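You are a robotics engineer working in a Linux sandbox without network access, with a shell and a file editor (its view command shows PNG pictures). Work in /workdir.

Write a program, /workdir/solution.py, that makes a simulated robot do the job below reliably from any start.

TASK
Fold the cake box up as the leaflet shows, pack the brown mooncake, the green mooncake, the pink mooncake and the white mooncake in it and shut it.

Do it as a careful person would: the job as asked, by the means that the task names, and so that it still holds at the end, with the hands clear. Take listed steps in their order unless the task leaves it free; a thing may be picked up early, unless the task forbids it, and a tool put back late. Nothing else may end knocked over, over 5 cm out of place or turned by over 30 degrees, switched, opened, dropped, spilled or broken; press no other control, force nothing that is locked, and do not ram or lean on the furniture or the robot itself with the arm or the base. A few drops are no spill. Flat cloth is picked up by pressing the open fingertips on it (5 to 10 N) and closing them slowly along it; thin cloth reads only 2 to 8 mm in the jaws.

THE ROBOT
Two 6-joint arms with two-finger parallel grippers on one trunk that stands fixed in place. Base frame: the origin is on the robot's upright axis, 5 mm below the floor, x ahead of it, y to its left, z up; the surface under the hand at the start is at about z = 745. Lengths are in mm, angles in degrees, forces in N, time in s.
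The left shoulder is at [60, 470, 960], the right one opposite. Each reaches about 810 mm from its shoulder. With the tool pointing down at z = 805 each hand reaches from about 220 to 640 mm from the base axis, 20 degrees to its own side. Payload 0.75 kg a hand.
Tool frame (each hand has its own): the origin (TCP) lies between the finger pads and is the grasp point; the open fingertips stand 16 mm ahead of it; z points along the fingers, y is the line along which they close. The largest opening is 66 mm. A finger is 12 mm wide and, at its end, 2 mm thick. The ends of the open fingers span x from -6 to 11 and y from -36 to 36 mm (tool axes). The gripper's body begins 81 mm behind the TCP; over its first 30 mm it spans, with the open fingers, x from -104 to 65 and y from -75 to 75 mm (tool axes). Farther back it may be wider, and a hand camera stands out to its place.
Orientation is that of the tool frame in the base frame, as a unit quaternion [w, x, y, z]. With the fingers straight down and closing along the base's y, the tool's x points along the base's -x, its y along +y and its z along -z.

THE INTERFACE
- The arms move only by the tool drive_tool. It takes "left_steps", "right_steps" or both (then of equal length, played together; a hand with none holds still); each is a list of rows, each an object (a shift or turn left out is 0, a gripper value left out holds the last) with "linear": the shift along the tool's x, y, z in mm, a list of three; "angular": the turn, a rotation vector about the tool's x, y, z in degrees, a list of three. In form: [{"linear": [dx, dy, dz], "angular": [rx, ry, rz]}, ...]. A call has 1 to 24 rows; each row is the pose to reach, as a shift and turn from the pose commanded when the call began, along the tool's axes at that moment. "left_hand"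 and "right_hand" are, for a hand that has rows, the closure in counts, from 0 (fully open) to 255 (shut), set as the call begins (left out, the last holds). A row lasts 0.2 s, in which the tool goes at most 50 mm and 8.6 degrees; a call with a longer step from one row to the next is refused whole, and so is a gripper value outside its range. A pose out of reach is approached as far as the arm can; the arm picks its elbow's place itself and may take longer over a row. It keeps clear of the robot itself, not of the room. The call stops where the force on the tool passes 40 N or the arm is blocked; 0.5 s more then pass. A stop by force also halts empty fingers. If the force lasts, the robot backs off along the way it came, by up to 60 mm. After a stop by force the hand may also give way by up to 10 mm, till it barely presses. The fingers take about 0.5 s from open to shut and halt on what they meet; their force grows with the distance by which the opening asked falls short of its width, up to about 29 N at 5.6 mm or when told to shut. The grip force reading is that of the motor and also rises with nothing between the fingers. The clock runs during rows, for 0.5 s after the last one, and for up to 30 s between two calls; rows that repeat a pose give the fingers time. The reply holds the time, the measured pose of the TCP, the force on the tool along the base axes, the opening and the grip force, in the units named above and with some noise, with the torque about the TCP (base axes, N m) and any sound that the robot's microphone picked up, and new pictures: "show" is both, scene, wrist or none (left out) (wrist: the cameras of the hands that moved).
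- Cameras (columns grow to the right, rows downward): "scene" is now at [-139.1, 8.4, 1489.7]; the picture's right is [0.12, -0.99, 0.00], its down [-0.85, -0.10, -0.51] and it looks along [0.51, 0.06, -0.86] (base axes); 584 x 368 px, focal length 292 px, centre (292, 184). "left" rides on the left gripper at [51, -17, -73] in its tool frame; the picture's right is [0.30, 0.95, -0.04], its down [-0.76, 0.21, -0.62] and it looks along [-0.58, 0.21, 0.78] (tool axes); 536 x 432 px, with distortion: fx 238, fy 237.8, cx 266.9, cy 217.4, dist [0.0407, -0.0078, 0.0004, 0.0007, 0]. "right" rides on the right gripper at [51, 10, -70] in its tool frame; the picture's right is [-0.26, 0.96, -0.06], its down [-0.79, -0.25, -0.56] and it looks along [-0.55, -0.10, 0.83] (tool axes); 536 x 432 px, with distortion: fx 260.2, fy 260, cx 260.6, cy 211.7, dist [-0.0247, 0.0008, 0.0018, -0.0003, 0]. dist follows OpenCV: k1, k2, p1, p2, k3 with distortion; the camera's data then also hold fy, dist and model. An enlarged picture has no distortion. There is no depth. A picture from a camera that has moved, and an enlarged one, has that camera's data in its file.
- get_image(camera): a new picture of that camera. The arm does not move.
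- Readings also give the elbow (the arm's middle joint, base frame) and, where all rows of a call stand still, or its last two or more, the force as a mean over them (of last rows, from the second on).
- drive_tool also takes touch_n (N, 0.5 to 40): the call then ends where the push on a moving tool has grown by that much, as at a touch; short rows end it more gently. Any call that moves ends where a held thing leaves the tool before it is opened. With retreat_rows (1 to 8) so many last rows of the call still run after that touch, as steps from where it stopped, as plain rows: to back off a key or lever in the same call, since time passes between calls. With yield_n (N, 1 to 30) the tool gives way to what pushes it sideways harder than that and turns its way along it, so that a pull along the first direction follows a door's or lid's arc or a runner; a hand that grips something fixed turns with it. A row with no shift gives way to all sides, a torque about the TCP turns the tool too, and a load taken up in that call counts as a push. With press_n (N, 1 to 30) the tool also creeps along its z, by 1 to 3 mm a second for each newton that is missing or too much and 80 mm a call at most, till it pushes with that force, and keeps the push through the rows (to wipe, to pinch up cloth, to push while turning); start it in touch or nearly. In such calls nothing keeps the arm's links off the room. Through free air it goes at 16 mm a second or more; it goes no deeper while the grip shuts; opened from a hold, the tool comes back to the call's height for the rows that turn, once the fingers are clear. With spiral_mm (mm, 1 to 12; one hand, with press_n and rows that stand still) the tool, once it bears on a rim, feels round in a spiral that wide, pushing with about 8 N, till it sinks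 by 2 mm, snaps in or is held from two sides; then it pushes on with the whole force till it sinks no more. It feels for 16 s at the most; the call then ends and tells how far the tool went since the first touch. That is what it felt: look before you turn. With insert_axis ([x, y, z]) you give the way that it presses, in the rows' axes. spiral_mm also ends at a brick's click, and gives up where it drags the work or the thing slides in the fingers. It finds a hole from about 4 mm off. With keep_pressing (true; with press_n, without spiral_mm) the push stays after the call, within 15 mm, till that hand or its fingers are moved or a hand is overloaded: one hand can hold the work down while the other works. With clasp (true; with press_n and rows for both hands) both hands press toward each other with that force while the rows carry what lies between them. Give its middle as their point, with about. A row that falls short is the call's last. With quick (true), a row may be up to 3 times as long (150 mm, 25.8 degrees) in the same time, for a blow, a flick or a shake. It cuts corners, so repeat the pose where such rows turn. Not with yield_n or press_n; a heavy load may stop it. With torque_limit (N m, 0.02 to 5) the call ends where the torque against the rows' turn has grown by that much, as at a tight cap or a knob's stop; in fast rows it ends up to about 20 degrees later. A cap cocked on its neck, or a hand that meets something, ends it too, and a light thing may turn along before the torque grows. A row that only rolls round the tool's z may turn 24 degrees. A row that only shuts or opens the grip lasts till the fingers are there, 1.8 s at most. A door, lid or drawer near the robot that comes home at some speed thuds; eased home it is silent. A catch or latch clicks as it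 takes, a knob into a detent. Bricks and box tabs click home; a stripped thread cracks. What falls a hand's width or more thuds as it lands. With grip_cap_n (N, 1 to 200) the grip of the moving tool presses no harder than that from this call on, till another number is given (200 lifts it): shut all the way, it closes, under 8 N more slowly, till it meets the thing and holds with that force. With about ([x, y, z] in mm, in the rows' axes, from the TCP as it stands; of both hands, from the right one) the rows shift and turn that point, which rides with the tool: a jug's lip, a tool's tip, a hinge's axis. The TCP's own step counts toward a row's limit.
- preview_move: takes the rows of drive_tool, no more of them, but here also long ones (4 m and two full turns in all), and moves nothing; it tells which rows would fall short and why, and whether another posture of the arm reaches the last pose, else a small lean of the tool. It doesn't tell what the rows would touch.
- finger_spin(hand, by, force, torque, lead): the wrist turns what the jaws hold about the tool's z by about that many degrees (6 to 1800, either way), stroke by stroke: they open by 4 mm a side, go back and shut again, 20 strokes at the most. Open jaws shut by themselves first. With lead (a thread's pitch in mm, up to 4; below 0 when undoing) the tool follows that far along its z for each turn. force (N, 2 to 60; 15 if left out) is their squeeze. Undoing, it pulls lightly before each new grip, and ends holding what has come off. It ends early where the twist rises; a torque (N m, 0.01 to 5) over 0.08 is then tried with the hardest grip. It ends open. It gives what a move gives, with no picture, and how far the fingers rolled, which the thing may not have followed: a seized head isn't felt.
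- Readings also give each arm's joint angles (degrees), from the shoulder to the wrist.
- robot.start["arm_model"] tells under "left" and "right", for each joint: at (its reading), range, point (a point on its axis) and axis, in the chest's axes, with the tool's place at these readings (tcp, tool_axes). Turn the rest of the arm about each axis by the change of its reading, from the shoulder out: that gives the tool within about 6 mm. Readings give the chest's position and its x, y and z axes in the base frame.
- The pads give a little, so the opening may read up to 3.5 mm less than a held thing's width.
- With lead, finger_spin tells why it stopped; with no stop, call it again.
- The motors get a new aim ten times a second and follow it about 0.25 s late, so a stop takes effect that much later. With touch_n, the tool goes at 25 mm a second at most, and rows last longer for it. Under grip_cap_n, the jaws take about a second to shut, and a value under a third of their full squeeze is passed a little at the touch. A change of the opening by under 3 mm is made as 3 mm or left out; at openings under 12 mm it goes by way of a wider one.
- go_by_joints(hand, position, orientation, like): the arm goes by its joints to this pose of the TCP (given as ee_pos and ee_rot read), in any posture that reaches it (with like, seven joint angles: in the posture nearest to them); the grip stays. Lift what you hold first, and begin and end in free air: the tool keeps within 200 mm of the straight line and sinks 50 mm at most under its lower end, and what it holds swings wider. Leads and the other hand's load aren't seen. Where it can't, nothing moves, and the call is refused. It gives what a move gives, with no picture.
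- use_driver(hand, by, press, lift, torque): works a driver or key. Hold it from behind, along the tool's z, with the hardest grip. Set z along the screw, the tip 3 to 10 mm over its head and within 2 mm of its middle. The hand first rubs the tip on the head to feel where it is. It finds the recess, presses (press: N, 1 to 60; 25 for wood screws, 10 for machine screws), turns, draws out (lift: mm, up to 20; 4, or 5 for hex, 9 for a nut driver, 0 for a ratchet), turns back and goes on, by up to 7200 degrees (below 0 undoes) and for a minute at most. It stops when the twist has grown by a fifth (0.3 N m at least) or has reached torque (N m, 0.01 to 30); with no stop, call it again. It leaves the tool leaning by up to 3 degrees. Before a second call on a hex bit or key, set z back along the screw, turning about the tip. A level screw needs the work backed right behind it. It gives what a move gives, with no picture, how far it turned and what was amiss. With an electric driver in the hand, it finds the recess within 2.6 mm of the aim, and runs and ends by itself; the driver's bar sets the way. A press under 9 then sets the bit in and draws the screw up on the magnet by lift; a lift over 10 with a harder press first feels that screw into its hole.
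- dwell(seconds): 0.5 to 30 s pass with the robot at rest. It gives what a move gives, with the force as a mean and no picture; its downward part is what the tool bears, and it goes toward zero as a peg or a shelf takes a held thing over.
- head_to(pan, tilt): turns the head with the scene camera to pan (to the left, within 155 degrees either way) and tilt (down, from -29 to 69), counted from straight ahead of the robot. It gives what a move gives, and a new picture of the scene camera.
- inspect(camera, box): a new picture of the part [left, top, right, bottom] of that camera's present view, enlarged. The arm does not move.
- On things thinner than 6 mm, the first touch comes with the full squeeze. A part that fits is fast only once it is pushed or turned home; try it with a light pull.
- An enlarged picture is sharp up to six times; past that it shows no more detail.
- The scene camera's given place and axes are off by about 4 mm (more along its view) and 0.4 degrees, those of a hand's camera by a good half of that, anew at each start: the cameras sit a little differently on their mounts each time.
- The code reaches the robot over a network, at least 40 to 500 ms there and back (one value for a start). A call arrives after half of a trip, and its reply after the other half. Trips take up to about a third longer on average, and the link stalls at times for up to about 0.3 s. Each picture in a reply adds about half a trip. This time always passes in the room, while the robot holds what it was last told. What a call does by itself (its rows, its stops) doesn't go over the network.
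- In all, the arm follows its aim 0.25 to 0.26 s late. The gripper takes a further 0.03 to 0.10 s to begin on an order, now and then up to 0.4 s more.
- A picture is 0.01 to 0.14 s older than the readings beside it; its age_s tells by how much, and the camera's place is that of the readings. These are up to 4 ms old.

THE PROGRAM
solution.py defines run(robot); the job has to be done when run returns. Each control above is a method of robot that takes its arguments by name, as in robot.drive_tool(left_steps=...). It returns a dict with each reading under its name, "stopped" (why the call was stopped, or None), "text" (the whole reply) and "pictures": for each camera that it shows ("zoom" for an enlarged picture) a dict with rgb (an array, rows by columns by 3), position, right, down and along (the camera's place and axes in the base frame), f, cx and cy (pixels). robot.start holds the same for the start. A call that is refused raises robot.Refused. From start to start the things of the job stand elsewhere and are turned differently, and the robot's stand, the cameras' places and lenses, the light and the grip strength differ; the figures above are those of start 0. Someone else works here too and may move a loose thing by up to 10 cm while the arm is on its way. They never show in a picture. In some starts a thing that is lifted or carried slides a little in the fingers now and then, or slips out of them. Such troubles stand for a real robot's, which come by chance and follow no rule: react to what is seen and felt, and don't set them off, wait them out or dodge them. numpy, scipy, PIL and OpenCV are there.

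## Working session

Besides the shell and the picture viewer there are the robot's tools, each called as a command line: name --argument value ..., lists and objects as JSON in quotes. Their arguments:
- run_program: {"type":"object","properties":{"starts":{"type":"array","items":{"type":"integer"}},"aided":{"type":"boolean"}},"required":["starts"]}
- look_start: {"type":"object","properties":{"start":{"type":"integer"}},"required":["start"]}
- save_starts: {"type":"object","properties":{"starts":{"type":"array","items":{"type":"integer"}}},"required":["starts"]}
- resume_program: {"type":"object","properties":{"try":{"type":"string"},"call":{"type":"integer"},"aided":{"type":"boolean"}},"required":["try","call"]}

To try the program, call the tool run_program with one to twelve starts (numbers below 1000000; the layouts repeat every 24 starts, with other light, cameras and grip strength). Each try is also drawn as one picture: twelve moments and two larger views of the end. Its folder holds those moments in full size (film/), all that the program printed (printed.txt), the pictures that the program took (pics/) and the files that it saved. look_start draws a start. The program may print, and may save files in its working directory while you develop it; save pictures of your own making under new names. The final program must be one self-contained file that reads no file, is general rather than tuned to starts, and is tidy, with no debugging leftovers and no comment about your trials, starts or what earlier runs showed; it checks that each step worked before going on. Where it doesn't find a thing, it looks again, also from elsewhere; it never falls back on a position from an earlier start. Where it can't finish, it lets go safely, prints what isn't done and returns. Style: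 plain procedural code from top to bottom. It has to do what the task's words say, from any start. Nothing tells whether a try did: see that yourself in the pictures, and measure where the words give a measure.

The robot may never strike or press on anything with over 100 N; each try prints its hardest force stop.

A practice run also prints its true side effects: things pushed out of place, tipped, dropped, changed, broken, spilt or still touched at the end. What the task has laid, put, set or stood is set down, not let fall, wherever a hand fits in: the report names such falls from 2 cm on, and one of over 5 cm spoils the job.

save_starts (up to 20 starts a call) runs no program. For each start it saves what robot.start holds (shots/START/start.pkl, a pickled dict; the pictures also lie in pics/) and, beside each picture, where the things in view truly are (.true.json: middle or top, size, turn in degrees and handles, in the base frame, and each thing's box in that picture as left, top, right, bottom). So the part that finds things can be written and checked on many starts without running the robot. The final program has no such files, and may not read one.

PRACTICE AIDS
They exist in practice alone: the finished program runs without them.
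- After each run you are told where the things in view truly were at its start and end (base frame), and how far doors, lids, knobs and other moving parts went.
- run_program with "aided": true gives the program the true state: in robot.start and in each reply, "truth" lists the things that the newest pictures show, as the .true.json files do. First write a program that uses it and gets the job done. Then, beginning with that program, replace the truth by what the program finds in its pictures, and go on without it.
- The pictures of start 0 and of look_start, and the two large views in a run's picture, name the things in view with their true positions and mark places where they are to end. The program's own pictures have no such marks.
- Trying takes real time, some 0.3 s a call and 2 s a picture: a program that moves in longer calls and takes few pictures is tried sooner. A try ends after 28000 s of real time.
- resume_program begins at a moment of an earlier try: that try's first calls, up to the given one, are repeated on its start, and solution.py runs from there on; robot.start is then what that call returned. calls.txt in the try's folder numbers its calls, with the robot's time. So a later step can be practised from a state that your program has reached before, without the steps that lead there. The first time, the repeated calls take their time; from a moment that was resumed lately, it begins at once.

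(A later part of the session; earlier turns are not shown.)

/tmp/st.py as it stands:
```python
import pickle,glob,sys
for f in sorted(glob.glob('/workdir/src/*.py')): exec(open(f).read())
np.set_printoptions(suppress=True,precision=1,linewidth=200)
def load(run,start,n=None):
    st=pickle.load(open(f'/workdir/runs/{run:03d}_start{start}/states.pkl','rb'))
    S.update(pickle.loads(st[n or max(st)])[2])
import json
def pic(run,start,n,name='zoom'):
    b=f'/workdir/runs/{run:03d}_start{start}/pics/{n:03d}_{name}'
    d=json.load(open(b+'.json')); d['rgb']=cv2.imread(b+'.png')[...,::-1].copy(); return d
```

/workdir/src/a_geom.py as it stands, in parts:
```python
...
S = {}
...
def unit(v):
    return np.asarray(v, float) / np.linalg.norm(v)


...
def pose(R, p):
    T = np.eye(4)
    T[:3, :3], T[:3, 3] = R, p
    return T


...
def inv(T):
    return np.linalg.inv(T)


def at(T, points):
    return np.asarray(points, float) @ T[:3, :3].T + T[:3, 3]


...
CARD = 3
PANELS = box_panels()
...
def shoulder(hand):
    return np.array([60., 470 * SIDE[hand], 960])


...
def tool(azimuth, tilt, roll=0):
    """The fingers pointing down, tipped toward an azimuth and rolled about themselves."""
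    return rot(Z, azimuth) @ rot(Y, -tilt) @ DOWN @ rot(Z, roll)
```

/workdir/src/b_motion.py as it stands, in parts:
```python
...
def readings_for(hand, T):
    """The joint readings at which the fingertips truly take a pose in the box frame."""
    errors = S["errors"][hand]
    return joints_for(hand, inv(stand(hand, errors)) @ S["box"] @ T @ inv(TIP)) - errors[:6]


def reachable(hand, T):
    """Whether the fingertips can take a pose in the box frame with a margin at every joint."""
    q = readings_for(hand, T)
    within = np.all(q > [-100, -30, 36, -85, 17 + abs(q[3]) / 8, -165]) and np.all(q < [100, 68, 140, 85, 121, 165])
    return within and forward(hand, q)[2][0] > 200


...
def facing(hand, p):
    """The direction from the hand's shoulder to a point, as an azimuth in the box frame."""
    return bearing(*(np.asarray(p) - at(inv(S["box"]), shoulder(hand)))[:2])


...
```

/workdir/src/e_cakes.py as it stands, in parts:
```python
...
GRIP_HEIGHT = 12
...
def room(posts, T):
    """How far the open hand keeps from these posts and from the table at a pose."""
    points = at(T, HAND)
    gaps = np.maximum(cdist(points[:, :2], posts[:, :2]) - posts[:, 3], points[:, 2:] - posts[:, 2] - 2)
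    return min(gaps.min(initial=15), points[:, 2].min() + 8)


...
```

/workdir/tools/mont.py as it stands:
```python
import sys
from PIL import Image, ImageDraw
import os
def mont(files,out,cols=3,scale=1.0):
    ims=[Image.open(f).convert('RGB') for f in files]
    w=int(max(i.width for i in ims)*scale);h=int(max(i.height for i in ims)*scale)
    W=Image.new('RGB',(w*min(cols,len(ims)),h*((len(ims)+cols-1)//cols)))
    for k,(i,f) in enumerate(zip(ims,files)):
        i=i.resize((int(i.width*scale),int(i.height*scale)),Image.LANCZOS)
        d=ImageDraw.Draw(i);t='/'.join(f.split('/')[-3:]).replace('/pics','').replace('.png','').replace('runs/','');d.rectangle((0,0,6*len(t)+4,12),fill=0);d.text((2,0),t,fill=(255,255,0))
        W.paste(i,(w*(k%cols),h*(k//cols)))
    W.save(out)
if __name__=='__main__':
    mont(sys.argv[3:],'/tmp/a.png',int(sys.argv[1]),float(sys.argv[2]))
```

```bash
cd /workdir && cat src/e_cakes.py
```

```text
# ---------------------------------------------------------------- handling the cakes

# Points on the open fingers, the camera and the gripper's body, from the fingertips.
HAND = np.vstack([np.linspace((7 * u, 35 * v, 0), (24 * u, 57 * v, -56), 7) for u in (-1, 0, 1) for v in (-1, 1)]
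                 + [plane(range(*xs, 12), range(*ys, 12), z).reshape(-1, 3) for xs, ys, z in
                    (((33, 70), (-30, 31), -76), ((-24, 25), (-72, 73), -95), ((-104, -30), (-24, 25), -105))])
GRIP_HEIGHT = 12
SLOTS = np.array([(33, 36, 0), (-33, 36, 0), (33, -24, 0), (-33, -24, 0)])


def cake_at(name):
    """The point on the table under a cake, in the box frame."""
    return np.r_[at(inv(S["box"]), S["cakes"][name])[:2], -CARD]


def obstacles(name):
    """The box's raised edges and the other cakes, as posts in the box frame: x, y, top and radius."""
    return np.reshape([(*p, 4) for p in box_points(S["angles"]) if p[2] > 12]
                      + [(*cake_at(other)[:2], 50 if other in S["tipped"] else 26, 26)
                         for other in S["cakes"] if other != name], (-1, 4))


def room(posts, T):
    """How far the open hand keeps from these posts and from the table at a pose."""
    points = at(T, HAND)
    gaps = np.maximum(cdist(points[:, :2], posts[:, :2]) - posts[:, 3], points[:, 2:] - posts[:, 2] - 2)
    return min(gaps.min(initial=15), points[:, 2].min() + 8)


def possible(hand, posts, grips, margin=2):
    return [T for T in grips if reachable(hand, T) and room(posts, T) > margin]


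def table_grip(hand, posts, p, tilt, margin=2):
    """The roomiest reachable pose for holding an upright cake at a point, or None."""
    grips = [pose(tool(facing(hand, p) + turn, tilt), p + GRIP_HEIGHT * Z) for turn in range(-110, 111, 10)]
    return min(possible(hand, posts, grips, margin), default=None,
               key=lambda T: abs(readings_for(hand, T)[5]) / 30 - room(posts, T))


def centred(hand, T):
    """Hovers over a cake till the hand's camera sees it lie still below; returns the grip, or None if it has gone."""
    for _ in range(4):
        move(hand, shift(50 * Z) @ T, rest=1, show="wrist")
        p = at(S["box"], T[:3, 3])
        C = camera(hand, read_joints(hand), S["errors"])
        found = find_flowers(S["reply"]["pictures"][hand], C, p - 42, p + 42)
        if not found:
            break
        off = (at(inv(S["box"]), found[0][1]) - T[:3, 3]) * (1, 1, 0)
        T = shift(off) @ T
        if np.linalg.norm(off) < 4:
            return T
    return None


def low_way(hand, name, pick, put):
    """The poses from above one grip to above another, just high enough for cake and hand to clear what they pass."""
    posts, count, way = obstacles(name), int(apart(pick, put)[0]) // 25 + 6, []
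    for p, q in zip(np.linspace(pick[:3, 3], put[:3, 3], count),
                    np.linspace(readings_for(hand, pick), readings_for(hand, put), count)):
        below = posts[np.hypot(*(posts[:, :2] - p[:2]).T) < 80, 2].max(initial=10 * (name in S["tipped"]))
        T = pose((inv(S["box"]) @ true_pose(hand, q, S["errors"][hand]))[:3, :3], p + (below + 18) * Z)
        while room(posts, T) < 12:
            T = shift(10 * Z) @ T
        way.append(T)
    return way


def carry(hand, name, pick, put):
    """Takes a cake gently and sets it down elsewhere; it counts as loose till it has been set down."""
    S["loose"].add(name)
    rise(hand)
    swing(hand, shift(90 * Z) @ pick, gap=66)
    pick = pick if name in S["tipped"] else centred(hand, pick)
    if pick is None:
        return
    move(hand, shift(35 * Z) @ pick, pick, mm=10, rest=2)
    move(hand, gap=0, grip_cap_n=4, rest=3)
    if 38 < opening(hand) < 58:
        way = low_way(hand, name, pick, put)
        move(hand, way[0], mm=15, loaded=True)
        if opening(hand) > 38:
            move(hand, *way[1:], loaded=True)
            move(hand, shift(8 * Z) @ put, shift(4 * Z) @ put, put, mm=15, loaded=True)
        if opening(hand) > 38:
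            S["loose"].discard(name)
            S["cakes"][name] = at(S["box"], put[:3, 3] + 11 * Z)
    move(hand, gap=max(opening(hand), 45) + 9, rest=1)
    move(hand, here(hand) @ shift(-40 * Z), mm=15)


def rating(lane, weight):
    """Rates how badly a cake lies at a point: out of the right hand's reach, too far for packing, or in the lane."""
    def trouble(p, margin=0):
        far = span("right", p) + margin
        return 4 * (far > 705) + 1 * (far > 675) + weight * (max(inside(part, p) for part in lane) > -35 - margin)
    return trouble


def footprint(poses, angles):
    points = box_points(angles)
    return hull(np.vstack([at(T, points) for T in poses]))


def spots_for(name, trouble):
    """Costs and points, in the box frame, of the free spots that are better for a cake than its own."""
    own, box = S["cakes"][name], footprint([S["box"]], S["angles"])
    worst = max(trouble(own) + (name in S["tipped"]), 1)
    free, spots = S["bare"].copy(), []
    for p in [*S["cakes"].values(), *at(S["box"], box_points(S["angles"]))]:
        cv2.circle(free, np.int32((p[:2] - (TABLE_X[0], TABLE_Y[0])) / 2), 35, 1, -1)
    for p in plane(TABLE_X, TABLE_Y, S["box"][2, 3] - CARD)[::5, ::5][cv2.erode(free, disc(16))[::5, ::5] > 0]:
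        if inside(S["table"], p) > 34 and inside(box, p) < -48 and trouble(p, 13) < worst:
            gap = min([np.hypot(*(p - q)[:2]) for q in S["cakes"].values() if q is not own] + [78])
            cost = 1000 * trouble(p, 13) + max(span("right", p), 450) + np.linalg.norm(p - own) / 5 - 3 * gap
            spots += [(cost, at(inv(S["box"]), p))] * int(gap > 64)
    return sorted(spots, key=lambda spot: spot[0])


def level_moves(hand, name, spots):
    """Costs and grips for moving an upright cake to where the right hand can take it again."""
    posts = obstacles(name)
    for tilt in (20, 28, 36, 46):
        pick = table_grip(hand, posts, cake_at(name), tilt)
        for cost, p in [] if pick is None else spots:
            ahead = pose(tool(facing(hand, p), tilt), p + GRIP_HEIGHT * Z)
            put = table_grip(hand, posts, p, tilt, 5) if reachable(hand, ahead) else None
            again = 25 if span("right", at(S["box"], p)) < 663 else 36
            if put is not None and table_grip("right", posts, p, again, 5) is not None:
                yield cost + tilt + 300 * (hand == "left"), pick, put
                break


def righting_moves(hand, name, spots):
    """Costs and grips for turning a tumbled cake's top upward as far as the wrist allows."""
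    normal, middle = S["tipped"][name] @ S["box"][:3, :3], at(inv(S["box"]), S["cakes"][name])
    posts, picks = obstacles(name), []
    for azimuth, tilt, sign in product(range(0, 360, 10), (1, 15, 30, 45, 55), (1, -1)):
        z = tool(azimuth, tilt)[:, 2]
        y = sign * unit(np.cross(z, normal))
        if abs(y[2]) < .2:
            picks.append(pose(np.stack([np.cross(y, z), y, z], 1), middle + 4 * z + 3 * abs(normal[2]) * Z))
    picks = possible(hand, posts, picks)
    for cost, p in spots[:120:20]:
        puts = possible(hand, posts, [pose(tool(*angles), p + 10 * Z)
                                      for angles in product(range(0, 360, 10), (15, 30, 42, 50), (0, 180))])
        for pick, put in product(picks, puts):
            up = put[2, :3] @ (normal @ pick[:3, :3])
            if up > normal[2] + .6:
                yield cost - 1000 * up, pick, shift(15 * np.sqrt(abs(1 - up * up)) * Z) @ put


def set_aside(names, trouble):
    """Moves one of these cakes to a better spot; tells whether there was one to try."""
    plans = []
    for name in names:
        spots, moves = spots_for(name, trouble), righting_moves if name in S["tipped"] else level_moves
        for hand in HANDS:
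            near = [spot for spot in spots if span(hand, at(S["box"], spot[1])) < 692]
            plans += [(cost, hand, name, pick, put) for cost, pick, put in moves(hand, name, near)]
    if plans:
        _, hand, name, pick, put = min(plans, key=lambda plan: plan[0])
        attempt([hand], carry, hand, name, pick, put)
    return bool(plans)


def clear_lane(*stations):
    """Moves the cakes out of the box's and the hands' way to these stations, if it can into the right hand's reach."""
    survey()
    way = [S["box"]] + [S["stations"][name] for name in stations]
    folds = S["angles"], S["angles"] | {"left side": 85, "right side": 85}
    lane = [footprint([between(A, B, u) for u in (0, .5, 1)], angles) for A, B, angles in zip(way, way[1:], folds)]
    if S["angles"]["front wall"] < 85:
        lane.append(hull(at(S["stations"]["middle"], plane((-10, 55), (-335, -150), 0).reshape(-1, 3))))
    for trouble in (rating(lane, 2), rating(lane, 8)):
        for _ in range(16):
            if not set_aside([name for name, p in S["cakes"].items() if trouble(p) > 1], trouble):
                break
            survey()
    if any(inside(lane[0], p) > -25 for p in S["cakes"].values()):
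        raise RuntimeError("a mooncake stays in the box's way")


def slots_taken(name):
    return np.linalg.norm(SLOTS - cake_at(name), axis=1) < 52


def packing_grips(name, slot):
    """The right hand's poses for taking this cake and for setting it in a slot, or None."""
    for tilt in () if name in S["tipped"] else (20, 25):
        pick = table_grip("right", obstacles(name), cake_at(name), tilt)
        put = pose(tool(90, tilt), slot + GRIP_HEIGHT * Z)
        if pick is not None and reachable("right", put):
            return pick, put
    return None


def packed(name):
    """Whether the cake is upright in the box and leaves room for the others; one that fell in is set down anew."""
    if name not in S["cakes"] or name in S["tipped"] or name in S["loose"] and packing_grips(name, SLOTS[0]):
        return False
    return np.all(np.abs(cake_at(name)[:2]) < (68, 56)) and slots_taken(name).sum() < 2


def advance(name):
    """Packs a cake, or else moves it to where it can be taken for packing; tells whether there was a way to try."""
    crowd = sum((slots_taken(other) for other in S["cakes"] if other != name), np.zeros(len(SLOTS)))
    if crowd.min():
        name = max(S["cakes"], key=lambda other: slots_taken(other).sum())
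        crowd -= slots_taken(name)
    grips = packing_grips(name, SLOTS[crowd.argmin()])
    if grips:
        attempt(["right"], carry, "right", name, *grips)
    return bool(grips) or set_aside([name], rating([footprint([S["box"]], S["angles"])], 2))


def pack_cakes():
    """Packs the cakes in their order; for one that lies too close behind the box, it draws the box back."""
    for station in ("middle", "near"):
        move_box(station, (25, 10))
        for _ in range(20):
            survey()
            names = [name for name in CAKES if not packed(name)]
            if not names:
                return
            if not any(advance(name) for name in names if name in S["cakes"]):
                break
    raise RuntimeError(f"the {names[0]} mooncake " + ("doesn't get in" if names[0] in S["cakes"] else "isn't found"))
```

```bash
cd /workdir && D=runs/075_start1016/pics; python3 tools/mont.py 3 0.7 $D/881_zoom.png $D/883_right.png $D/896_zoom.png $D/898_right.png $D/904_zoom.png $D/907_right.png; cat $D/../calls.txt | grep -n -i stop | head; sed -n 835,875p $D/../calls.txt | tr '\n' ';'
```

```text
835 1695.5 s drive_tool;836 1700.0 s drive_tool;837 1700.9 s go_by_joints;838 1701.1 s inspect;839 1702.2 s inspect;840 1702.5 s inspect;841 1708.6 s drive_tool;842 1710.0 s drive_tool;843 1712.4 s drive_tool;844 1715.3 s drive_tool;845 1716.7 s drive_tool;846 1720.4 s drive_tool;847 1722.3 s drive_tool;848 1723.6 s drive_tool;849 1725.0 s drive_tool;850 1726.7 s drive_tool;851 1730.8 s drive_tool;852 1731.8 s go_by_joints;853 1732.0 s inspect;854 1732.9 s inspect;855 1733.2 s inspect;856 1740.0 s drive_tool;857 1741.4 s drive_tool;858 1743.6 s drive_tool;859 1746.6 s drive_tool;860 1747.9 s drive_tool;861 1751.5 s drive_tool;862 1753.4 s drive_tool;863 1754.7 s drive_tool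;864 1756.0 s drive_tool;865 1757.7 s drive_tool;866 1761.7 s drive_tool;867 1762.7 s go_by_joints;868 1762.9 s inspect;869 1764.0 s inspect;870 1764.3 s inspect;871 1770.8 s drive_tool;872 1772.3 s drive_tool;873 1774.7 s drive_tool;874 1777.0 s drive_tool;875 1778.9 s drive_tool;
```

View /tmp/a.png

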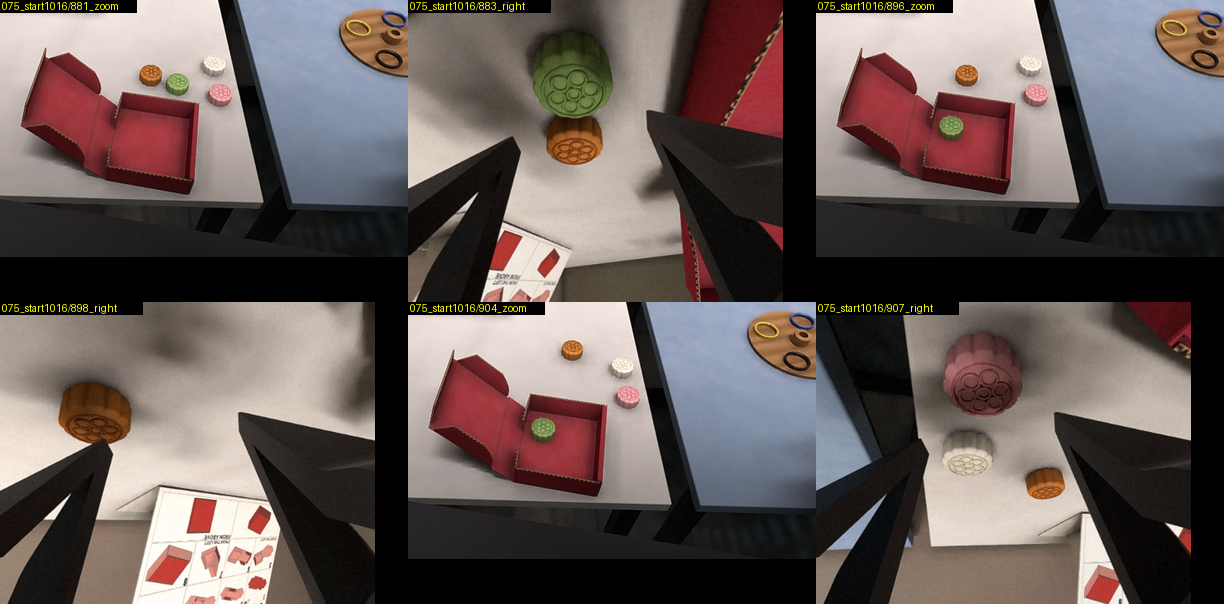

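```bash
cd /workdir && cat src/b_motion.py; cat dev/logi.py
```

```text
# ---------------------------------------------------------------- moving

# Stiffness of the joints, in N m a radian.
STIFFNESS = np.array([65, 255, 240, 78, 37, 10.4])
JOINT_RANGE = [-174, -100, 8, -174, -104, -174], [174, 69.5, 175, 174, 125, 174]


def read_pose(hand):
    w, x, y, z = S["reply"][hand + "_ee_rot"]
    return pose(Rotation.from_quat([x, y, z, w]).as_matrix(), S["reply"][hand + "_ee_pos"])


def read_joints(hand):
    """The joint angles, finer than they are reported."""
    T = read_pose(hand)
    T[:3, :3] = between(T, forward(hand, np.delete(S["reply"][hand + "_joint angles"], 2))[0], .5)[:3, :3]
    return joints_for(hand, T)


def opening(hand):
    return S["reply"][hand + "_finger_gap"]


def stand(hand, errors):
    """How the arm as a whole sits off its nominal place."""
    return shift(shoulder(hand)) @ twist(errors[6:12]) @ shift(-shoulder(hand))


def true_pose(hand, q, errors):
    """The tool's pose at these joint readings, given the errors of the joints, the stand and the camera."""
    return stand(hand, errors) @ forward(hand, q + errors[:6])[0]


def readings_for(hand, T):
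    """The joint readings at which the fingertips truly take a pose in the box frame."""
    errors = S["errors"][hand]
    return joints_for(hand, inv(stand(hand, errors)) @ S["box"] @ T @ inv(TIP)) - errors[:6]


def reachable(hand, T):
    """Whether the fingertips can take a pose in the box frame with a margin at every joint."""
    q = readings_for(hand, T)
    within = np.all(q > [-100, -30, 36, -85, 17 + abs(q[3]) / 8, -165]) and np.all(q < [100, 68, 140, 85, 121, 165])
    return within and forward(hand, q)[2][0] > 200


def here(hand):
    return inv(S["box"]) @ true_pose(hand, read_joints(hand), S["errors"][hand]) @ TIP


def slack(hand, q):
    """The least and the most by which each joint rests off its command, from weight and friction."""
    T, elbow, wrist = forward(hand, q)
    e, f, t = np.diff([shoulder(hand), elbow, wrist, T[:3, 3]], axis=0) @ rot(Z, -SIDE[hand] * q[0])[:, 0]
    return (np.array([-.31, -.05 + .0013 * e + .0007 * f, .08, -.1, -.05 + .0015 * t, -.28]),
            np.array([.31, .2 + .005 * e + .0026 * f + .001 * t, .62 + .0013 * f, .1, .18 + .0015 * t, .22]))


def give(hand, q, force):
    """How far the joints give when the fingertips push with this force."""
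    p = np.array([at(forward(hand, q + e)[0], TIP[:3, 3]) for e in np.eye(7, 6) * .01])
    return np.degrees((p[:6] - p[6]) / np.radians(.01) / 1000 @ force / STIFFNESS)


def subdivide(ways, mm, deg):
    """Splits the hands' equally long lists of poses into steps of at most mm and deg, without the first pose."""
    steps = {hand: [] for hand in ways}
    for legs in zip(*(zip(way, way[1:]) for way in ways.values())):
        count = int(max(np.max(apart(A, B) / (mm, deg)) for A, B in legs)) + 1
        for hand, (A, B) in zip(ways, legs):
            steps[hand] += [between(A, B, (k + 1) / count) for k in range(count)]
    return steps


def padded(ways):
    count = max(len(way) for way in ways.values())
    return {hand: way + way[-1:] * (count - len(way)) for hand, way in ways.items()}


def drive(commands, gaps, rest, **options):
    """Plays tool poses in the base frame and rest rows after them; returns why it was stopped, or None."""
    rows = subdivide(padded({hand: [S["command"][hand]] + way for hand, way in commands.items()}), 48, 8.4)
    rows = {hand: way + way[-1:] * rest for hand, way in rows.items()}
    for hand, gap in gaps.items():
        options[hand + "_hand"] = round(255 * (1 - float(np.clip(gap / 66, 0, 1))))
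    for first in range(0, max(map(len, rows.values())), 24):
        for hand, way in rows.items():
            steps = [untwist(inv(S["command"][hand]) @ T).tolist() for T in way[first:first + 24]]
            options[hand + "_steps"] = [{"linear": v[:3], "angular": v[3:]} for v in steps]
        reply = S["reply"] = S["robot"].drive_tool(**options)
        S["command"].update({hand: way[first:first + 24][-1] for hand, way in rows.items()})
        S["clicks"] += reply["text"].count("click")
        if reply["stopped"] or "out of reach" in reply["text"]:
            return reply["stopped"] or "a pose was out of reach"
    return None


def commands_for(hand, way, force):
    """The commands that make the soft arm follow a way in the box frame and come to push with this force."""
    before = S["push"][hand]
    ramp = int(np.linalg.norm(force - before) / 4.01) + 1
    last = read_joints(hand)
    low, high = slack(hand, last)
    lag = np.clip((high - last + joints_for(hand, S["command"][hand])) / (high - low), 0, 1)
    commands = []
    for k, T in enumerate(way + way[-1:] * (ramp - len(way))):
        q = readings_for(hand, T)
        lag, last = np.clip(lag + (q - last) / .15, 0, 1), q
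        low, high = slack(hand, q)
        lead = give(hand, q, S["box"][:3, :3] @ (before + (force - before) * min(1, (k + 1) / ramp)))
        q = q + lead - high + np.clip(lag + lead / .3, 0, 1) * (high - low)
        commands.append(forward(hand, np.clip(q, *JOINT_RANGE))[0])
    S["aim"][hand], S["push"][hand] = S["box"] @ way[-1], force
    return commands


def note_stop():
    """After a stop both hands hold where they are, and their commands are only roughly known."""
    for hand in HANDS:
        q = read_joints(hand)
        S["command"][hand], S["push"][hand] = forward(hand, q - np.mean(slack(hand, q), 0))[0], 0 * Z
        S["adrift"].add(hand)


def move_both(ways, gaps=None, forces=None, mm=30, deg=6, rest=0, loaded=False, **options):
    """Moves the hands through lists of poses in the box frame, by at most mm and deg a row.

    A stop raises RuntimeError. The exception is card that slides out of the jaws, as it is meant to in folding:
    then both hands take up their aims and forces again.
    """
    steps = subdivide(padded({hand: [here(hand)] + way for hand, way in ways.items()}), mm, deg) if ways else {}
    commands = {hand: [S["command"][hand]] for hand in gaps or {}}
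    for hand, way in steps.items():
        commands[hand] = commands_for(hand, way, (forces or {}).get(hand, 0 * Z))
    for _ in range(4):
        stop = drive(commands, gaps or {}, rest, **options)
        if stop is None:
            return
        forces = dict(S["push"])
        note_stop()
        if loaded or "left the tool" not in stop:
            break
        steps = subdivide({hand: [here(hand), inv(S["box"]) @ S["aim"][hand]] for hand in HANDS}, min(mm, 10), deg)
        commands = {hand: commands_for(hand, steps[hand], forces[hand]) for hand in HANDS}
    raise RuntimeError(stop)


def move(hand, *way, gap=None, press=0, **options):
    """Moves one hand through poses in the box frame, pressing down with so many newtons."""
    move_both({hand: list(way)} if way else {}, None if gap is None else {hand: gap}, {hand: -press * Z}, **options)


def swing(hand, T, **options):
    """Goes to a pose through free air, with every joint turning evenly."""
    errors = S["errors"][hand]
    way = np.linspace(read_joints(hand), readings_for(hand, T), 7)[1:]
    move(hand, *(inv(S["box"]) @ true_pose(hand, q, errors) @ TIP for q in way), mm=45, deg=8, **options)


def jump(hand, T):
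    """Sends the tool to a pose in the base frame outright, so that its command is known exactly."""
    x, y, z, w = Rotation.from_matrix(T[:3, :3]).as_quat().tolist()
    for _ in range(4):
        S["reply"] = S["robot"].go_by_joints(hand=hand, position=T[:3, 3].tolist(), orientation=[w, x, y, z],
                                             like=np.insert(joints_for(hand, T), 2, 0).tolist())
        if not S["reply"]["stopped"]:
            S["command"][hand], S["aim"][hand], S["push"][hand] = T, S["box"] @ here(hand), 0 * Z
            S["adrift"].discard(hand)
            return
        note_stop()
    raise RuntimeError(S["reply"]["stopped"])


def rise(hand, height=90, **options):
    """Lifts the fingertips clear of the box. After a stop, this is where the hand's command is set anew."""
    T = here(hand)
    if T[2, 3] < height - 5:
        move(hand, shift((height - T[2, 3]) * Z) @ T, **options)
    if hand in S["adrift"]:
        jump(hand, shift(10 * Z) @ read_pose(hand))


def aside(hand):
    return pose(DOWN, [300, 560 * SIDE[hand], 980])


def safe_height():
    return max(120, box_points(S["angles"])[:, 2].max() + 30)


def go_aside(hand):
    if apart(here("left"), here("right"))[0] < 250:
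        T = shift(max(65 - here(hand)[2, 3], 0) * Z) @ here(hand)
        move(hand, T, shift([0, 170 * SIDE[hand], max(safe_height() - T[2, 3], 0)]) @ T)
    rise(hand, safe_height())
    T = inv(S["box"]) @ aside(hand) @ TIP
    if apart(here(hand), T)[0] > 40:
        swing(hand, T)
        jump(hand, aside(hand))


def park(*hands):
    """Takes the hands out of the scene camera's view, first away from each other."""
    for hand in hands:
        if not attempt([hand], go_aside, hand):
            go_aside(hand)


def wait(seconds):
    S["reply"] = S["robot"].dwell(seconds=seconds)
    if S["reply"]["stopped"]:
        note_stop()


def let_go(hand):
    """Eases the jaws open and draws the hand back from whatever it touches."""
    T = here(hand)
    for back, wider in ((6, 6), (45, 20)) if T[2, 3] < 100 else ():
        with suppress(RuntimeError):
            move(hand, T @ shift(-back * Z), gap=opening(hand) + wider, mm=10)


def attempt(hands, skill, *arguments):
    """Runs a skill and tells whether it ran through; if not, these hands let go, so that it can be tried again."""
    try:
        skill(*arguments)
        return True
    except RuntimeError:
        for hand in hands:
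            let_go(hand)
        return False


def facing(hand, p):
    """The direction from the hand's shoulder to a point, as an azimuth in the box frame."""
    return bearing(*(np.asarray(p) - at(inv(S["box"]), shoulder(hand)))[:2])


def astride(hand, p, direction):
    """The fingers pointing down at a point and closing along a direction, with the lesser roll of the wrist."""
    choices = [tool(bearing(*direction[:2]) + turn, 0) for turn in (-90, 90)]
    return min(choices, key=lambda R: abs(readings_for(hand, pose(R, p))[5]))


def leaned(hand, T):
    """The pose with the hand leaning toward its shoulder, as far as the arm needs to reach it."""
    axis = rot(Z, facing(hand, T[:3, 3])) @ -Y
    for angle in np.arange(0, 60, .5):
        U = pose(rot(axis, angle) @ T[:3, :3], T[:3, 3])
        if readings_for(hand, U)[2] > 46:
            break
    return U

"""offline cake logistics: logi.py SEED_FROM SEED_TO [layouts]"""
exec(open('/tmp/st.py').read())
import time
L=pickle.load(open('/workdir/dev/layouts.pkl','rb'))
def survey():
    S['cakes']={k:p+np.r_[rng.normal(size=2),0] for k,p in W.items()}
    m=np.zeros((len(TABLE_Y),len(TABLE_X)),np.uint8)
    cell=lambda p: np.int32((np.asarray(p)[...,:2]-(TABLE_X[0],TABLE_Y[0]))/2)
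    cv2.fillPoly(m,[cell(S['table'])],1); m[:,TABLE_X>740]=0
    cv2.fillPoly(m,[cell(footprint([S['box']],S['angles']))],0)
    for p in W.values(): cv2.circle(m,cell(p+(12,0,0)),20,0,-1)
    S['bare']=m
def attempt(hands,skill,hand,name,pick,put):
    n[0]+=1
    if n[0]==mover:
        for _ in range(100):
            p=W[name]+rot(Z,rng.uniform(0,360))@X*rng.uniform(50,100)
            if inside(S['table'],p)>35 and inside(footprint([S['box']],S['angles']),p)<-35 and min(span(h,p) for h in HANDS)<715 and all(np.linalg.norm(p-q)>62 for k,q in W.items() if k!=name):
                W[name]=p; log.append(f'{name[0]}!{p[0]:.0f},{p[1]:.0f}'); return
    p=at(S['box'],put[:3,3]); W[name]=np.r_[p[:2]+rng.normal(size=2)*2,W[name][2]]
    inbox=np.all(abs(put[:2,3])<60)
    log.append(name[0].upper() if inbox else f"{name[0]}{hand[0].upper()}{np.degrees(np.arccos(-put[2,2])):.0f}>{p[0]:.0f},{p[1]:.0f}")
def move_box(st,w):
    if st=="near": S["box"]=S["stations"][st];log.append("NEAR")
tot=bad=0
for seed in range(int(sys.argv[1]),int(sys.argv[2])):
  for k in map(int,sys.argv[3].split(',')) if len(sys.argv)>3 else range(24):
    l=L[k];rng=np.random.default_rng(seed*100+k);log=[];n=[0];mover=rng.integers(1,9) if seed else 0;t=time.time()
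    W={a:b.copy() for a,b in l['cakes'].items()}
    if seed: W=dict(zip(rng.permutation(list(W)).tolist(),W.values()))
    S.update(errors=l['errors'],box=l['box'],table=l['table'],angles={a:0 for a in PANELS if a!='floor'},tipped={},loose=set())
    jog=lambda T:T@level(*rng.normal(size=2)*5,0,rng.normal()*2.5)
    try:
        plan_stations();clear_lane('left','middle');S['box']=jog(S['stations']['left']);log.append('|')
        S['angles'].update({'left side':84,'right side':84});clear_lane('middle');S['box']=jog(S['stations']['middle']);log.append('|')
        S['angles'].update({a:85 for a in PANELS if 'ear' in a});clear_lane('middle')
        S['angles'].update({'front wall':89.5,'wall top':84,'inner wall':95,'left side':89,'right side':89});S['box']=jog(S['box']);clear_lane('middle');log.append('|')
        S['angles'].update({'left wing':88,'right wing':88,'lid flap':55,'back wall':40,'lid':4});S['box']=jog(S['stations']['middle']@shift([-4,-6,0]))
        pack_cakes();r='ok'
    except RuntimeError as e: r='FAIL '+str(e);bad+=1
    tot+=n[0]
    order=''.join(x for x in log if x in 'BGPW')
    if not seed or r!='ok' or len(sys.argv)>3: print(seed,k,S['stations']['middle'][:2,3].round(),' '.join(log),r,f'{time.time()-t:.0f}s')
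print('moves',tot,'bad',bad)
```

```bash
cd /workdir && cat src/a_geom.py; cat src/g_run.py; cat tools/b.py
```

```text
"""Folds the roll-end cake box, packs the four mooncakes and shuts it.

Lengths are in mm, angles in degrees, forces in N. Poses are 4 x 4 matrices. The box frame has its origin
on the middle of the box's floor, with y toward the lid and z up. A hand's pose is that of the point
between its fingertips.
"""
from contextlib import suppress
from itertools import product

import cv2
import numpy as np
from scipy.optimize import least_squares, linear_sum_assignment
from scipy.spatial.distance import cdist
from scipy.spatial.transform import Rotation

X, Y, Z = np.eye(3)
HANDS = ("left", "right")
SIDE = {"left": 1, "right": -1}

# What the program knows of the robot and the work; run() fills it.
S = {}


# ---------------------------------------------------------------- geometry

def unit(v):
    return np.asarray(v, float) / np.linalg.norm(v)


def sin(a):
    return np.sin(np.radians(a))


def cos(a):
    return np.cos(np.radians(a))


def bearing(x, y):
    return np.degrees(np.arctan2(y, x))


def rot(axis, angle):
    return cv2.Rodrigues(unit(axis) * np.radians(angle))[0]


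def pose(R, p):
    T = np.eye(4)
    T[:3, :3], T[:3, 3] = R, p
    return T


def shift(p):
    return pose(np.eye(3), p)


def inv(T):
    return np.linalg.inv(T)


def at(T, points):
    return np.asarray(points, float) @ T[:3, :3].T + T[:3, 3]


def twist(v):
    """The pose of a shift v[:3] and a rotation vector v[3:]."""
    return pose(cv2.Rodrigues(np.radians(v[3:]))[0], v[:3])


def untwist(T):
    return np.r_[T[:3, 3], Rotation.from_matrix(T[:3, :3]).as_rotvec(degrees=True)]


def between(A, B, u):
    return A @ twist(u * untwist(inv(A) @ B))


def apart(A, B):
    """Distance and angle between two poses."""
    return np.linalg.norm(untwist(inv(A) @ B).reshape(2, 3), axis=1)


def level(x, y, z, turn):
    return pose(rot(Z, turn), [x, y, z])


def heading(T):
    return bearing(T[0, 0], T[1, 0])


# ---------------------------------------------------------------- the box

def mirrored(half):
    return half + [(-x, y) for x, y in reversed(half)]


def box_panels():
    """Each panel's parent, a point of its crease, the direction away from the crease, and its flat outline."""
    rows = {
        "floor": (None, (0, 0), Y, mirrored([(86.5, -76.6), (86.5, 76.6)])),
        "front wall": ("floor", (0, -76.6), -Y, mirrored([(88.5, -127.5), (88.5, -76.6)])),
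        "wall top": ("front wall", (0, -127.5), -Y, mirrored([(84, -134.3), (84.4, -127.5)])),
        "inner wall": ("wall top", (0, -134.3), -Y, mirrored(
            [(29.7, -183.5), (32.7, -186.5), (63, -186.5), (66, -183.5), (81, -183.5), (84, -134.3)])),
        "back wall": ("floor", (0, 76.6), Y, mirrored([(86.7, 76.6), (86.7, 127.5)])),
        "lid": ("back wall", (0, 127.5), Y, mirrored([(82.6, 127.5), (82.6, 271)])),
        "lid flap": ("lid", (0, 271), Y, mirrored([(77, 271), (65.3, 313)])),
    }
    side = [(86.5, -73.1), (138, -73.1), (138, 73.1), (86.5, 73.1)]
    ear = [(136, 73.1), (136, 112.5), (126, 132.5), (90.3, 132.5), (90.3, 73.1)]
    wing = [(82.1, 135), (91, 136.5), (99, 141.5), (108, 151), (117, 164.5), (125.3, 181), (125.3, 247), (82.1, 265)]
    for name, s in (("left", -1), ("right", 1)):
        rows[name + " side"] = ("floor", (86.5 * s, 0), s * X, np.multiply(side, (s, 1)))
        rows[name + " wing"] = ("lid", (82.1 * s, 214), s * X, np.multiply(wing, (s, 1)))
        for end, t in ((" front ear", -1), (" back ear", 1)):
            rows[name + end] = (name + " side", (86.5 * s, 73.1 * t), t * Y, np.multiply(ear, (s, t)))
    panels = {}
    for name, (parent, crease, out, outline) in rows.items():
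        outline = np.array(outline, np.float32)
        if cv2.contourArea(outline, True) < 0:
            outline = outline[::-1].copy()
        panels[name] = {"parent": parent, "crease": np.r_[crease, -CARD / 2], "out": out, "outline": outline}
    return panels


CARD = 3
PANELS = box_panels()


def on_blank(p):
    return any(cv2.pointPolygonTest(q["outline"], (float(p[0]), float(p[1])), False) >= 0 for q in PANELS.values())


def panel_edges(name):
    """The ends and the outward normal of each edge of a flat panel."""
    corners = np.pad(PANELS[name]["outline"].astype(float), ((0, 0), (0, 1)))
    return [(a, b, unit(np.cross(b - a, Z))) for a, b in zip(corners, np.roll(corners, -1, 0))]


def panel_faces(name):
    """The corners, normal and redness of each face of a flat panel; cut edges are not red."""
    edges = panel_edges(name)
    top = np.array([a for a, _, _ in edges])
    rims = [(np.array([a, b, b - CARD * Z, a - CARD * Z]), n, 1 if on_blank((a + b + n) / 2) else .45)
            for a, b, n in edges]
    return rims + [(top, Z, 1), (top - CARD * Z, -Z, 1)]


FACES = {name: panel_faces(name) for name in PANELS}


def folded(name, angles):
    """The motion that takes a panel from the flat blank to its place at these fold angles."""
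    panel = PANELS[name]
    if panel["parent"] is None:
        return np.eye(4)
    R = rot([panel["out"][1], -panel["out"][0], 0], angles[name])
    return folded(panel["parent"], angles) @ pose(R, panel["crease"] - R @ panel["crease"])


# ---------------------------------------------------------------- the arms

TIP = shift([2.5, 0, 16])
DOWN = np.diag([-1., 1, -1])


def shoulder(hand):
    return np.array([60., 470 * SIDE[hand], 960])


def span(hand, p):
    """How far a point of the base frame lies from the hand's shoulder, seen from above."""
    return np.hypot(*(p - shoulder(hand))[:2])


def forward(hand, q):
    """The tool's pose, the elbow and the wrist at six joint angles."""
    s = SIDE[hand]
    upper = rot(Z, -s * q[0]) @ rot(Y, q[1])
    fore = upper @ rot(Y, q[2] - 90)
    R = fore @ rot(X, -s * q[3]) @ rot(Y, q[4]) @ rot(X, -s * q[5]) @ rot(Y, 90)
    elbow = shoulder(hand) + upper @ [59.55, 0, 300]
    wrist = elbow + 300 * fore[:, 0]
    return pose(R, wrist + 199.7 * R[:, 2]), elbow, wrist


def joints_for(hand, T):
    """The six joint angles for a tool pose; beyond reach, those of the stretched arm."""
    s = SIDE[hand]
    w = at(T, [0, 0, -199.7]) - shoulder(hand)
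    a, b = 305.85, 300
    d = min(np.linalg.norm(w), a + b - 1e-3)
    swing, rise = bearing(w[0], w[1]), bearing(np.hypot(w[0], w[1]), w[2])
    upper = 78.773 - rise - np.degrees(np.arccos((a * a + d * d - b * b) / (2 * a * d)))
    fore = np.degrees(np.arccos((b * b + d * d - a * a) / (2 * b * d))) - rise
    M = (rot(Z, swing) @ rot(Y, fore)).T @ T[:3, :3] @ rot(Y, -90)
    return np.array([-s * swing, upper, fore + 90 - upper, -s * bearing(-M[2, 0], M[1, 0]),
                     np.degrees(np.arccos(np.clip(M[0, 0], -1, 1))), -s * bearing(M[0, 2], M[0, 1])])


def tool(azimuth, tilt, roll=0):
    """The fingers pointing down, tipped toward an azimuth and rolled about themselves."""
    return rot(Z, azimuth) @ rot(Y, -tilt) @ DOWN @ rot(Z, roll)



# ---------------------------------------------------------------- the job

STEPS = [
    ("laying out the blank", lay_out),
    ("folding up the sides", fold_sides),
    ("turning in the ears", fold_ears),
    ("rolling the front wall", fold_front),
    ("folding up the lid's wings and flap", fold_lid_edges),
    ("raising the back wall", raise_back_wall),
    ("packing the mooncakes", pack_cakes),
    ("shutting the lid", shut_lid),
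]


def begin(robot):
    S.update(robot=robot, reply=robot.start, command={}, aim={}, push={}, adrift=set(), clicks=0, views=[], places=[],
             errors={"left": np.zeros(18), "right": np.zeros(18), "scene": np.zeros(6)},
             box=level(0, 0, 745, 0), angles={name: 0 for name in PANELS if name != "floor"},
             table=np.zeros((0, 2)), cakes={}, tipped={}, loose=set())
    S["mount"] = {hand: inv(read_pose(hand)) @ stated_pose(robot.start["pictures"][hand]) for hand in HANDS}
    for hand in HANDS:
        jump(hand, aside(hand))


def perform(step):
    """Runs a step; after a mishap, it looks at the box anew and goes on from what is there, once."""
    if not attempt(HANDS, step):
        park(*HANDS)
        look()
        step()


def run(robot):
    done = 0
    try:
        begin(robot)
        for _, step in STEPS:
            perform(step)
            done += 1
        print("The box is folded, packed and shut.")
    except (RuntimeError, robot.Refused) as trouble:
        print(f"Stopped: {trouble}. Not done: {', '.join(name for name, _ in STEPS[done:])}.")
        for hand in HANDS:
            with suppress(RuntimeError, robot.Refused):
                let_go(hand)
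                park(hand)
"""b.py final | b.py [spy=a,b] [last=N] [from=RUN:START:CALL] [x=file]"""
import sys,glob,pickle
src=''.join(open(f).read() for f in sorted(glob.glob('/workdir/src/*.py')))
a=dict(x.split('=') for x in sys.argv[1:] if '=' in x)
if 'final' not in sys.argv:
    src+=open('/workdir/dev/harness.py').read()
    if 'spy' in a: src+=f"\nCFG['spy']={a['spy'].split(',')}\n"
    if 'last' in a: src+=f"\nCFG['last']={a['last']}\n"
    if 'eye' in a: src+=f"\nCFG['eye']={a['eye']}\n"
    if 'from' in a:
        r,s,c=a['from'].split(':')
        src+=f"\nCFG['state']={pickle.load(open(f'/workdir/runs/{int(r):03d}_start{s}/states.pkl','rb'))[int(c)]!r}\n"
    if 'x' in a: src+=open('/workdir/dev/'+a['x']+'.py').read()
compile(src,'solution.py','exec')
open('/workdir/solution.py','w').write(src)
print(len(src.split('\n')),'lines')
```

```bash
cd /workdir && cat /tmp/st.py; cat > dev/far.py <<'E'
exec(open('/tmp/st.py').read())
L=pickle.load(open('/workdir/dev/layouts.pkl','rb'))
for k in (16,0,3,7,11):
    l=L[k]
    S.update(errors=l['errors'],box=l['box'],table=l['table'],angles={a:0 for a in PANELS if a!='floor'},tipped={},loose=set())
    print(k,l['box'][2,3].round(),l['errors']['right'][:6].round(1),l['table'].round().tolist())
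    posts=np.zeros((0,4))
    for tilt in (36,46,50,54,58):
        out=[]
        for sp in (700,720,735,750,765,780):
            p=shoulder('right')+sp*unit([587,441,0]);p[2]=S['box'][2,3]-CARD
            p=at(inv(S['box']),p)
            T=pose(tool(facing('right',p),tilt),p+GRIP_HEIGHT*Z)
            q=readings_for('right',T)
            out.append(f"{sp}:{q[1]:.0f},{q[2]:.0f},{q[4]:.0f}{'+' if reachable('right',T) else '-'}")
        print(' ',tilt,round(room(posts,T),1),' '.join(out))
E
python3 dev/far.py
```

```text
import pickle,glob,sys
for f in sorted(glob.glob('/workdir/src/*.py')): exec(open(f).read())
np.set_printoptions(suppress=True,precision=1,linewidth=200)
def load(run,start,n=None):
    st=pickle.load(open(f'/workdir/runs/{run:03d}_start{start}/states.pkl','rb'))
    S.update(pickle.loads(st[n or max(st)])[2])
import json
def pic(run,start,n,name='zoom'):
    b=f'/workdir/runs/{run:03d}_start{start}/pics/{n:03d}_{name}'
    d=json.load(open(b+'.json')); d['rgb']=cv2.imread(b+'.png')[...,::-1].copy(); return d
16 745.0 [-0.6 -0.1 -0.2  1.8  0.8  0.3] [[848.0, -122.0], [796.0, 596.0], [794.0, 608.0], [778.0, 696.0], [776.0, 698.0], [274.0, 698.0], [232.0, 668.0], [226.0, 662.0], [224.0, 658.0], [224.0, 4.0], [226.0, -46.0], [242.0, -286.0], [246.0, -294.0], [252.0, -300.0], [260.0, -302.0], [288.0, -302.0], [676.0, -278.0], [832.0, -268.0], [848.0, -266.0]]
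  36 12.9 700:64,47,32+ 720:72,31,40- 735:82,12,50- 750:81,12,50- 765:81,12,50- 780:81,12,50-
  46 12.0 700:60,61,12- 720:65,51,18+ 735:69,42,22- 750:76,28,30- 765:84,12,38- 780:84,12,38-
  50 11.6 700:59,65,5- 720:64,56,10- 735:67,48,14- 750:72,37,20- 765:83,15,31- 780:85,12,33-
  54 5.8 700:59,68,0- 720:63,60,3- 735:66,52,7- 750:71,43,11- 765:77,30,18- 780:86,12,28-
  58 -1.2 700:59,71,7- 720:63,63,3- 735:66,56,-0- 750:70,47,4- 765:75,37,9- 780:86,13,22-
0 748.0 [-0.1 -0.1  0.   1.6  0.2 -0.8] [[848.0, 154.0], [812.0, 488.0], [810.0, 500.0], [802.0, 546.0], [778.0, 682.0], [774.0, 698.0], [346.0, 698.0], [342.0, 400.0], [338.0, -26.0], [336.0, -260.0], [336.0, -336.0], [338.0, -340.0], [344.0, -346.0], [352.0, -348.0], [410.0, -350.0], [728.0, -354.0], [848.0, -354.0]]
  36 12.9 700:64,48,33+ 720:71,32,40- 735:81,11,51- 750:81,11,51- 765:81,11,51- 780:81,11,51-
  46 12.0 700:59,61,13- 720:64,52,18+ 735:69,42,23- 750:75,29,30- 765:84,11,39- 780:83,11,39-
  50 11.6 700:59,65,6- 720:63,56,11- 735:67,48,15- 750:72,38,20- 765:81,19,30- 780:85,11,34-
  54 5.8 700:59,68,1- 720:62,60,3- 735:66,53,7- 750:70,44,12- 765:76,32,18- 780:86,11,29-
  58 -1.2 700:59,71,8- 720:62,63,3- 735:66,56,0- 750:69,48,4- 765:74,38,10- 780:83,19,20-
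3 749.0 [ 0.6 -0.  -0.1 -3.1  1.  -4.8] [[848.0, -144.0], [810.0, 550.0], [786.0, 694.0], [784.0, 698.0], [256.0, 698.0], [242.0, 686.0], [234.0, 678.0], [232.0, 674.0], [230.0, 604.0], [230.0, 542.0], [264.0, 126.0], [272.0, 46.0], [318.0, -390.0], [322.0, -398.0], [328.0, -404.0], [336.0, -406.0], [338.0, -406.0], [380.0, -402.0], [518.0, -388.0], [848.0, -354.0]]
  36 12.9 700:62,50,31+ 720:69,36,38- 735:81,12,50- 750:81,12,50- 765:81,12,50- 780:81,12,50-
  46 12.0 700:58,63,11- 720:63,54,16- 735:67,45,21+ 750:73,33,27- 765:83,12,38- 780:83,12,38-
  50 11.6 700:58,67,4- 720:62,58,9- 735:65,51,13- 750:70,41,18- 765:77,26,25- 780:84,12,33-
  54 5.8 700:58,70,1- 720:61,62,2- 735:65,55,5- 750:69,46,10- 765:74,35,16- 780:86,12,28-
  58 -1.2 700:58,73,7- 720:61,65,3- 735:64,58,-0- 750:68,50,2- 765:72,41,8- 780:79,26,15-
7 747.0 [ 1.3  0.  -0.1 -4.2 -0.2 -2.4] [[848.0, -82.0], [800.0, 620.0], [798.0, 632.0], [788.0, 688.0], [786.0, 698.0], [264.0, 698.0], [232.0, 674.0], [226.0, 668.0], [224.0, 664.0], [224.0, 270.0], [232.0, 208.0], [240.0, 176.0], [280.0, 20.0], [350.0, -252.0], [352.0, -256.0], [360.0, -264.0], [368.0, -266.0], [372.0, -266.0], [556.0, -220.0], [778.0, -164.0], [848.0, -146.0]]
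  36 12.9 700:64,47,33+ 720:71,32,41- 735:81,12,51- 750:81,12,51- 765:81,12,51- 780:81,12,51-
  46 12.0 700:60,61,13- 720:64,51,19+ 735:69,42,23- 750:75,28,30- 765:84,12,39- 780:83,12,39-
  50 11.6 700:59,65,6- 720:63,56,11- 735:67,48,15- 750:72,38,21- 765:82,17,31- 780:85,12,34-
  54 5.8 700:59,68,1- 720:63,60,4- 735:66,52,8- 750:70,43,12- 765:76,31,19- 780:86,12,29-
  58 -1.2 700:59,71,8- 720:63,63,4- 735:66,56,1- 750:69,48,5- 765:74,37,10- 780:84,17,21-
11 737.0 [ 1.5 -0.  -0.1 -4.6  1.1 -2.6] [[848.0, -152.0], [818.0, 468.0], [816.0, 482.0], [780.0, 698.0], [380.0, 698.0], [378.0, 692.0], [260.0, 102.0], [226.0, -70.0], [226.0, -334.0], [228.0, -338.0], [234.0, -344.0], [250.0, -348.0], [338.0, -366.0], [496.0, -398.0], [842.0, -468.0], [848.0, -468.0]]
  36 12.9 700:65,47,31+ 720:72,32,39- 735:82,12,49- 750:82,12,49- 765:82,12,49- 780:82,12,49-
  46 12.0 700:61,61,11- 720:65,51,16- 735:70,42,21- 750:76,28,29- 765:84,12,37- 780:84,12,37-
  50 11.6 700:60,65,4- 720:64,56,9- 735:68,48,13- 750:73,37,19- 765:84,14,30- 780:85,12,32-
  54 5.8 700:60,68,1- 720:64,59,2- 735:67,52,6- 750:71,43,10- 765:78,30,17- 780:87,12,27-
  58 -1.2 700:60,70,7- 720:64,62,3- 735:67,55,-1- 750:71,47,3- 765:76,36,9- 780:88,12,21-
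```

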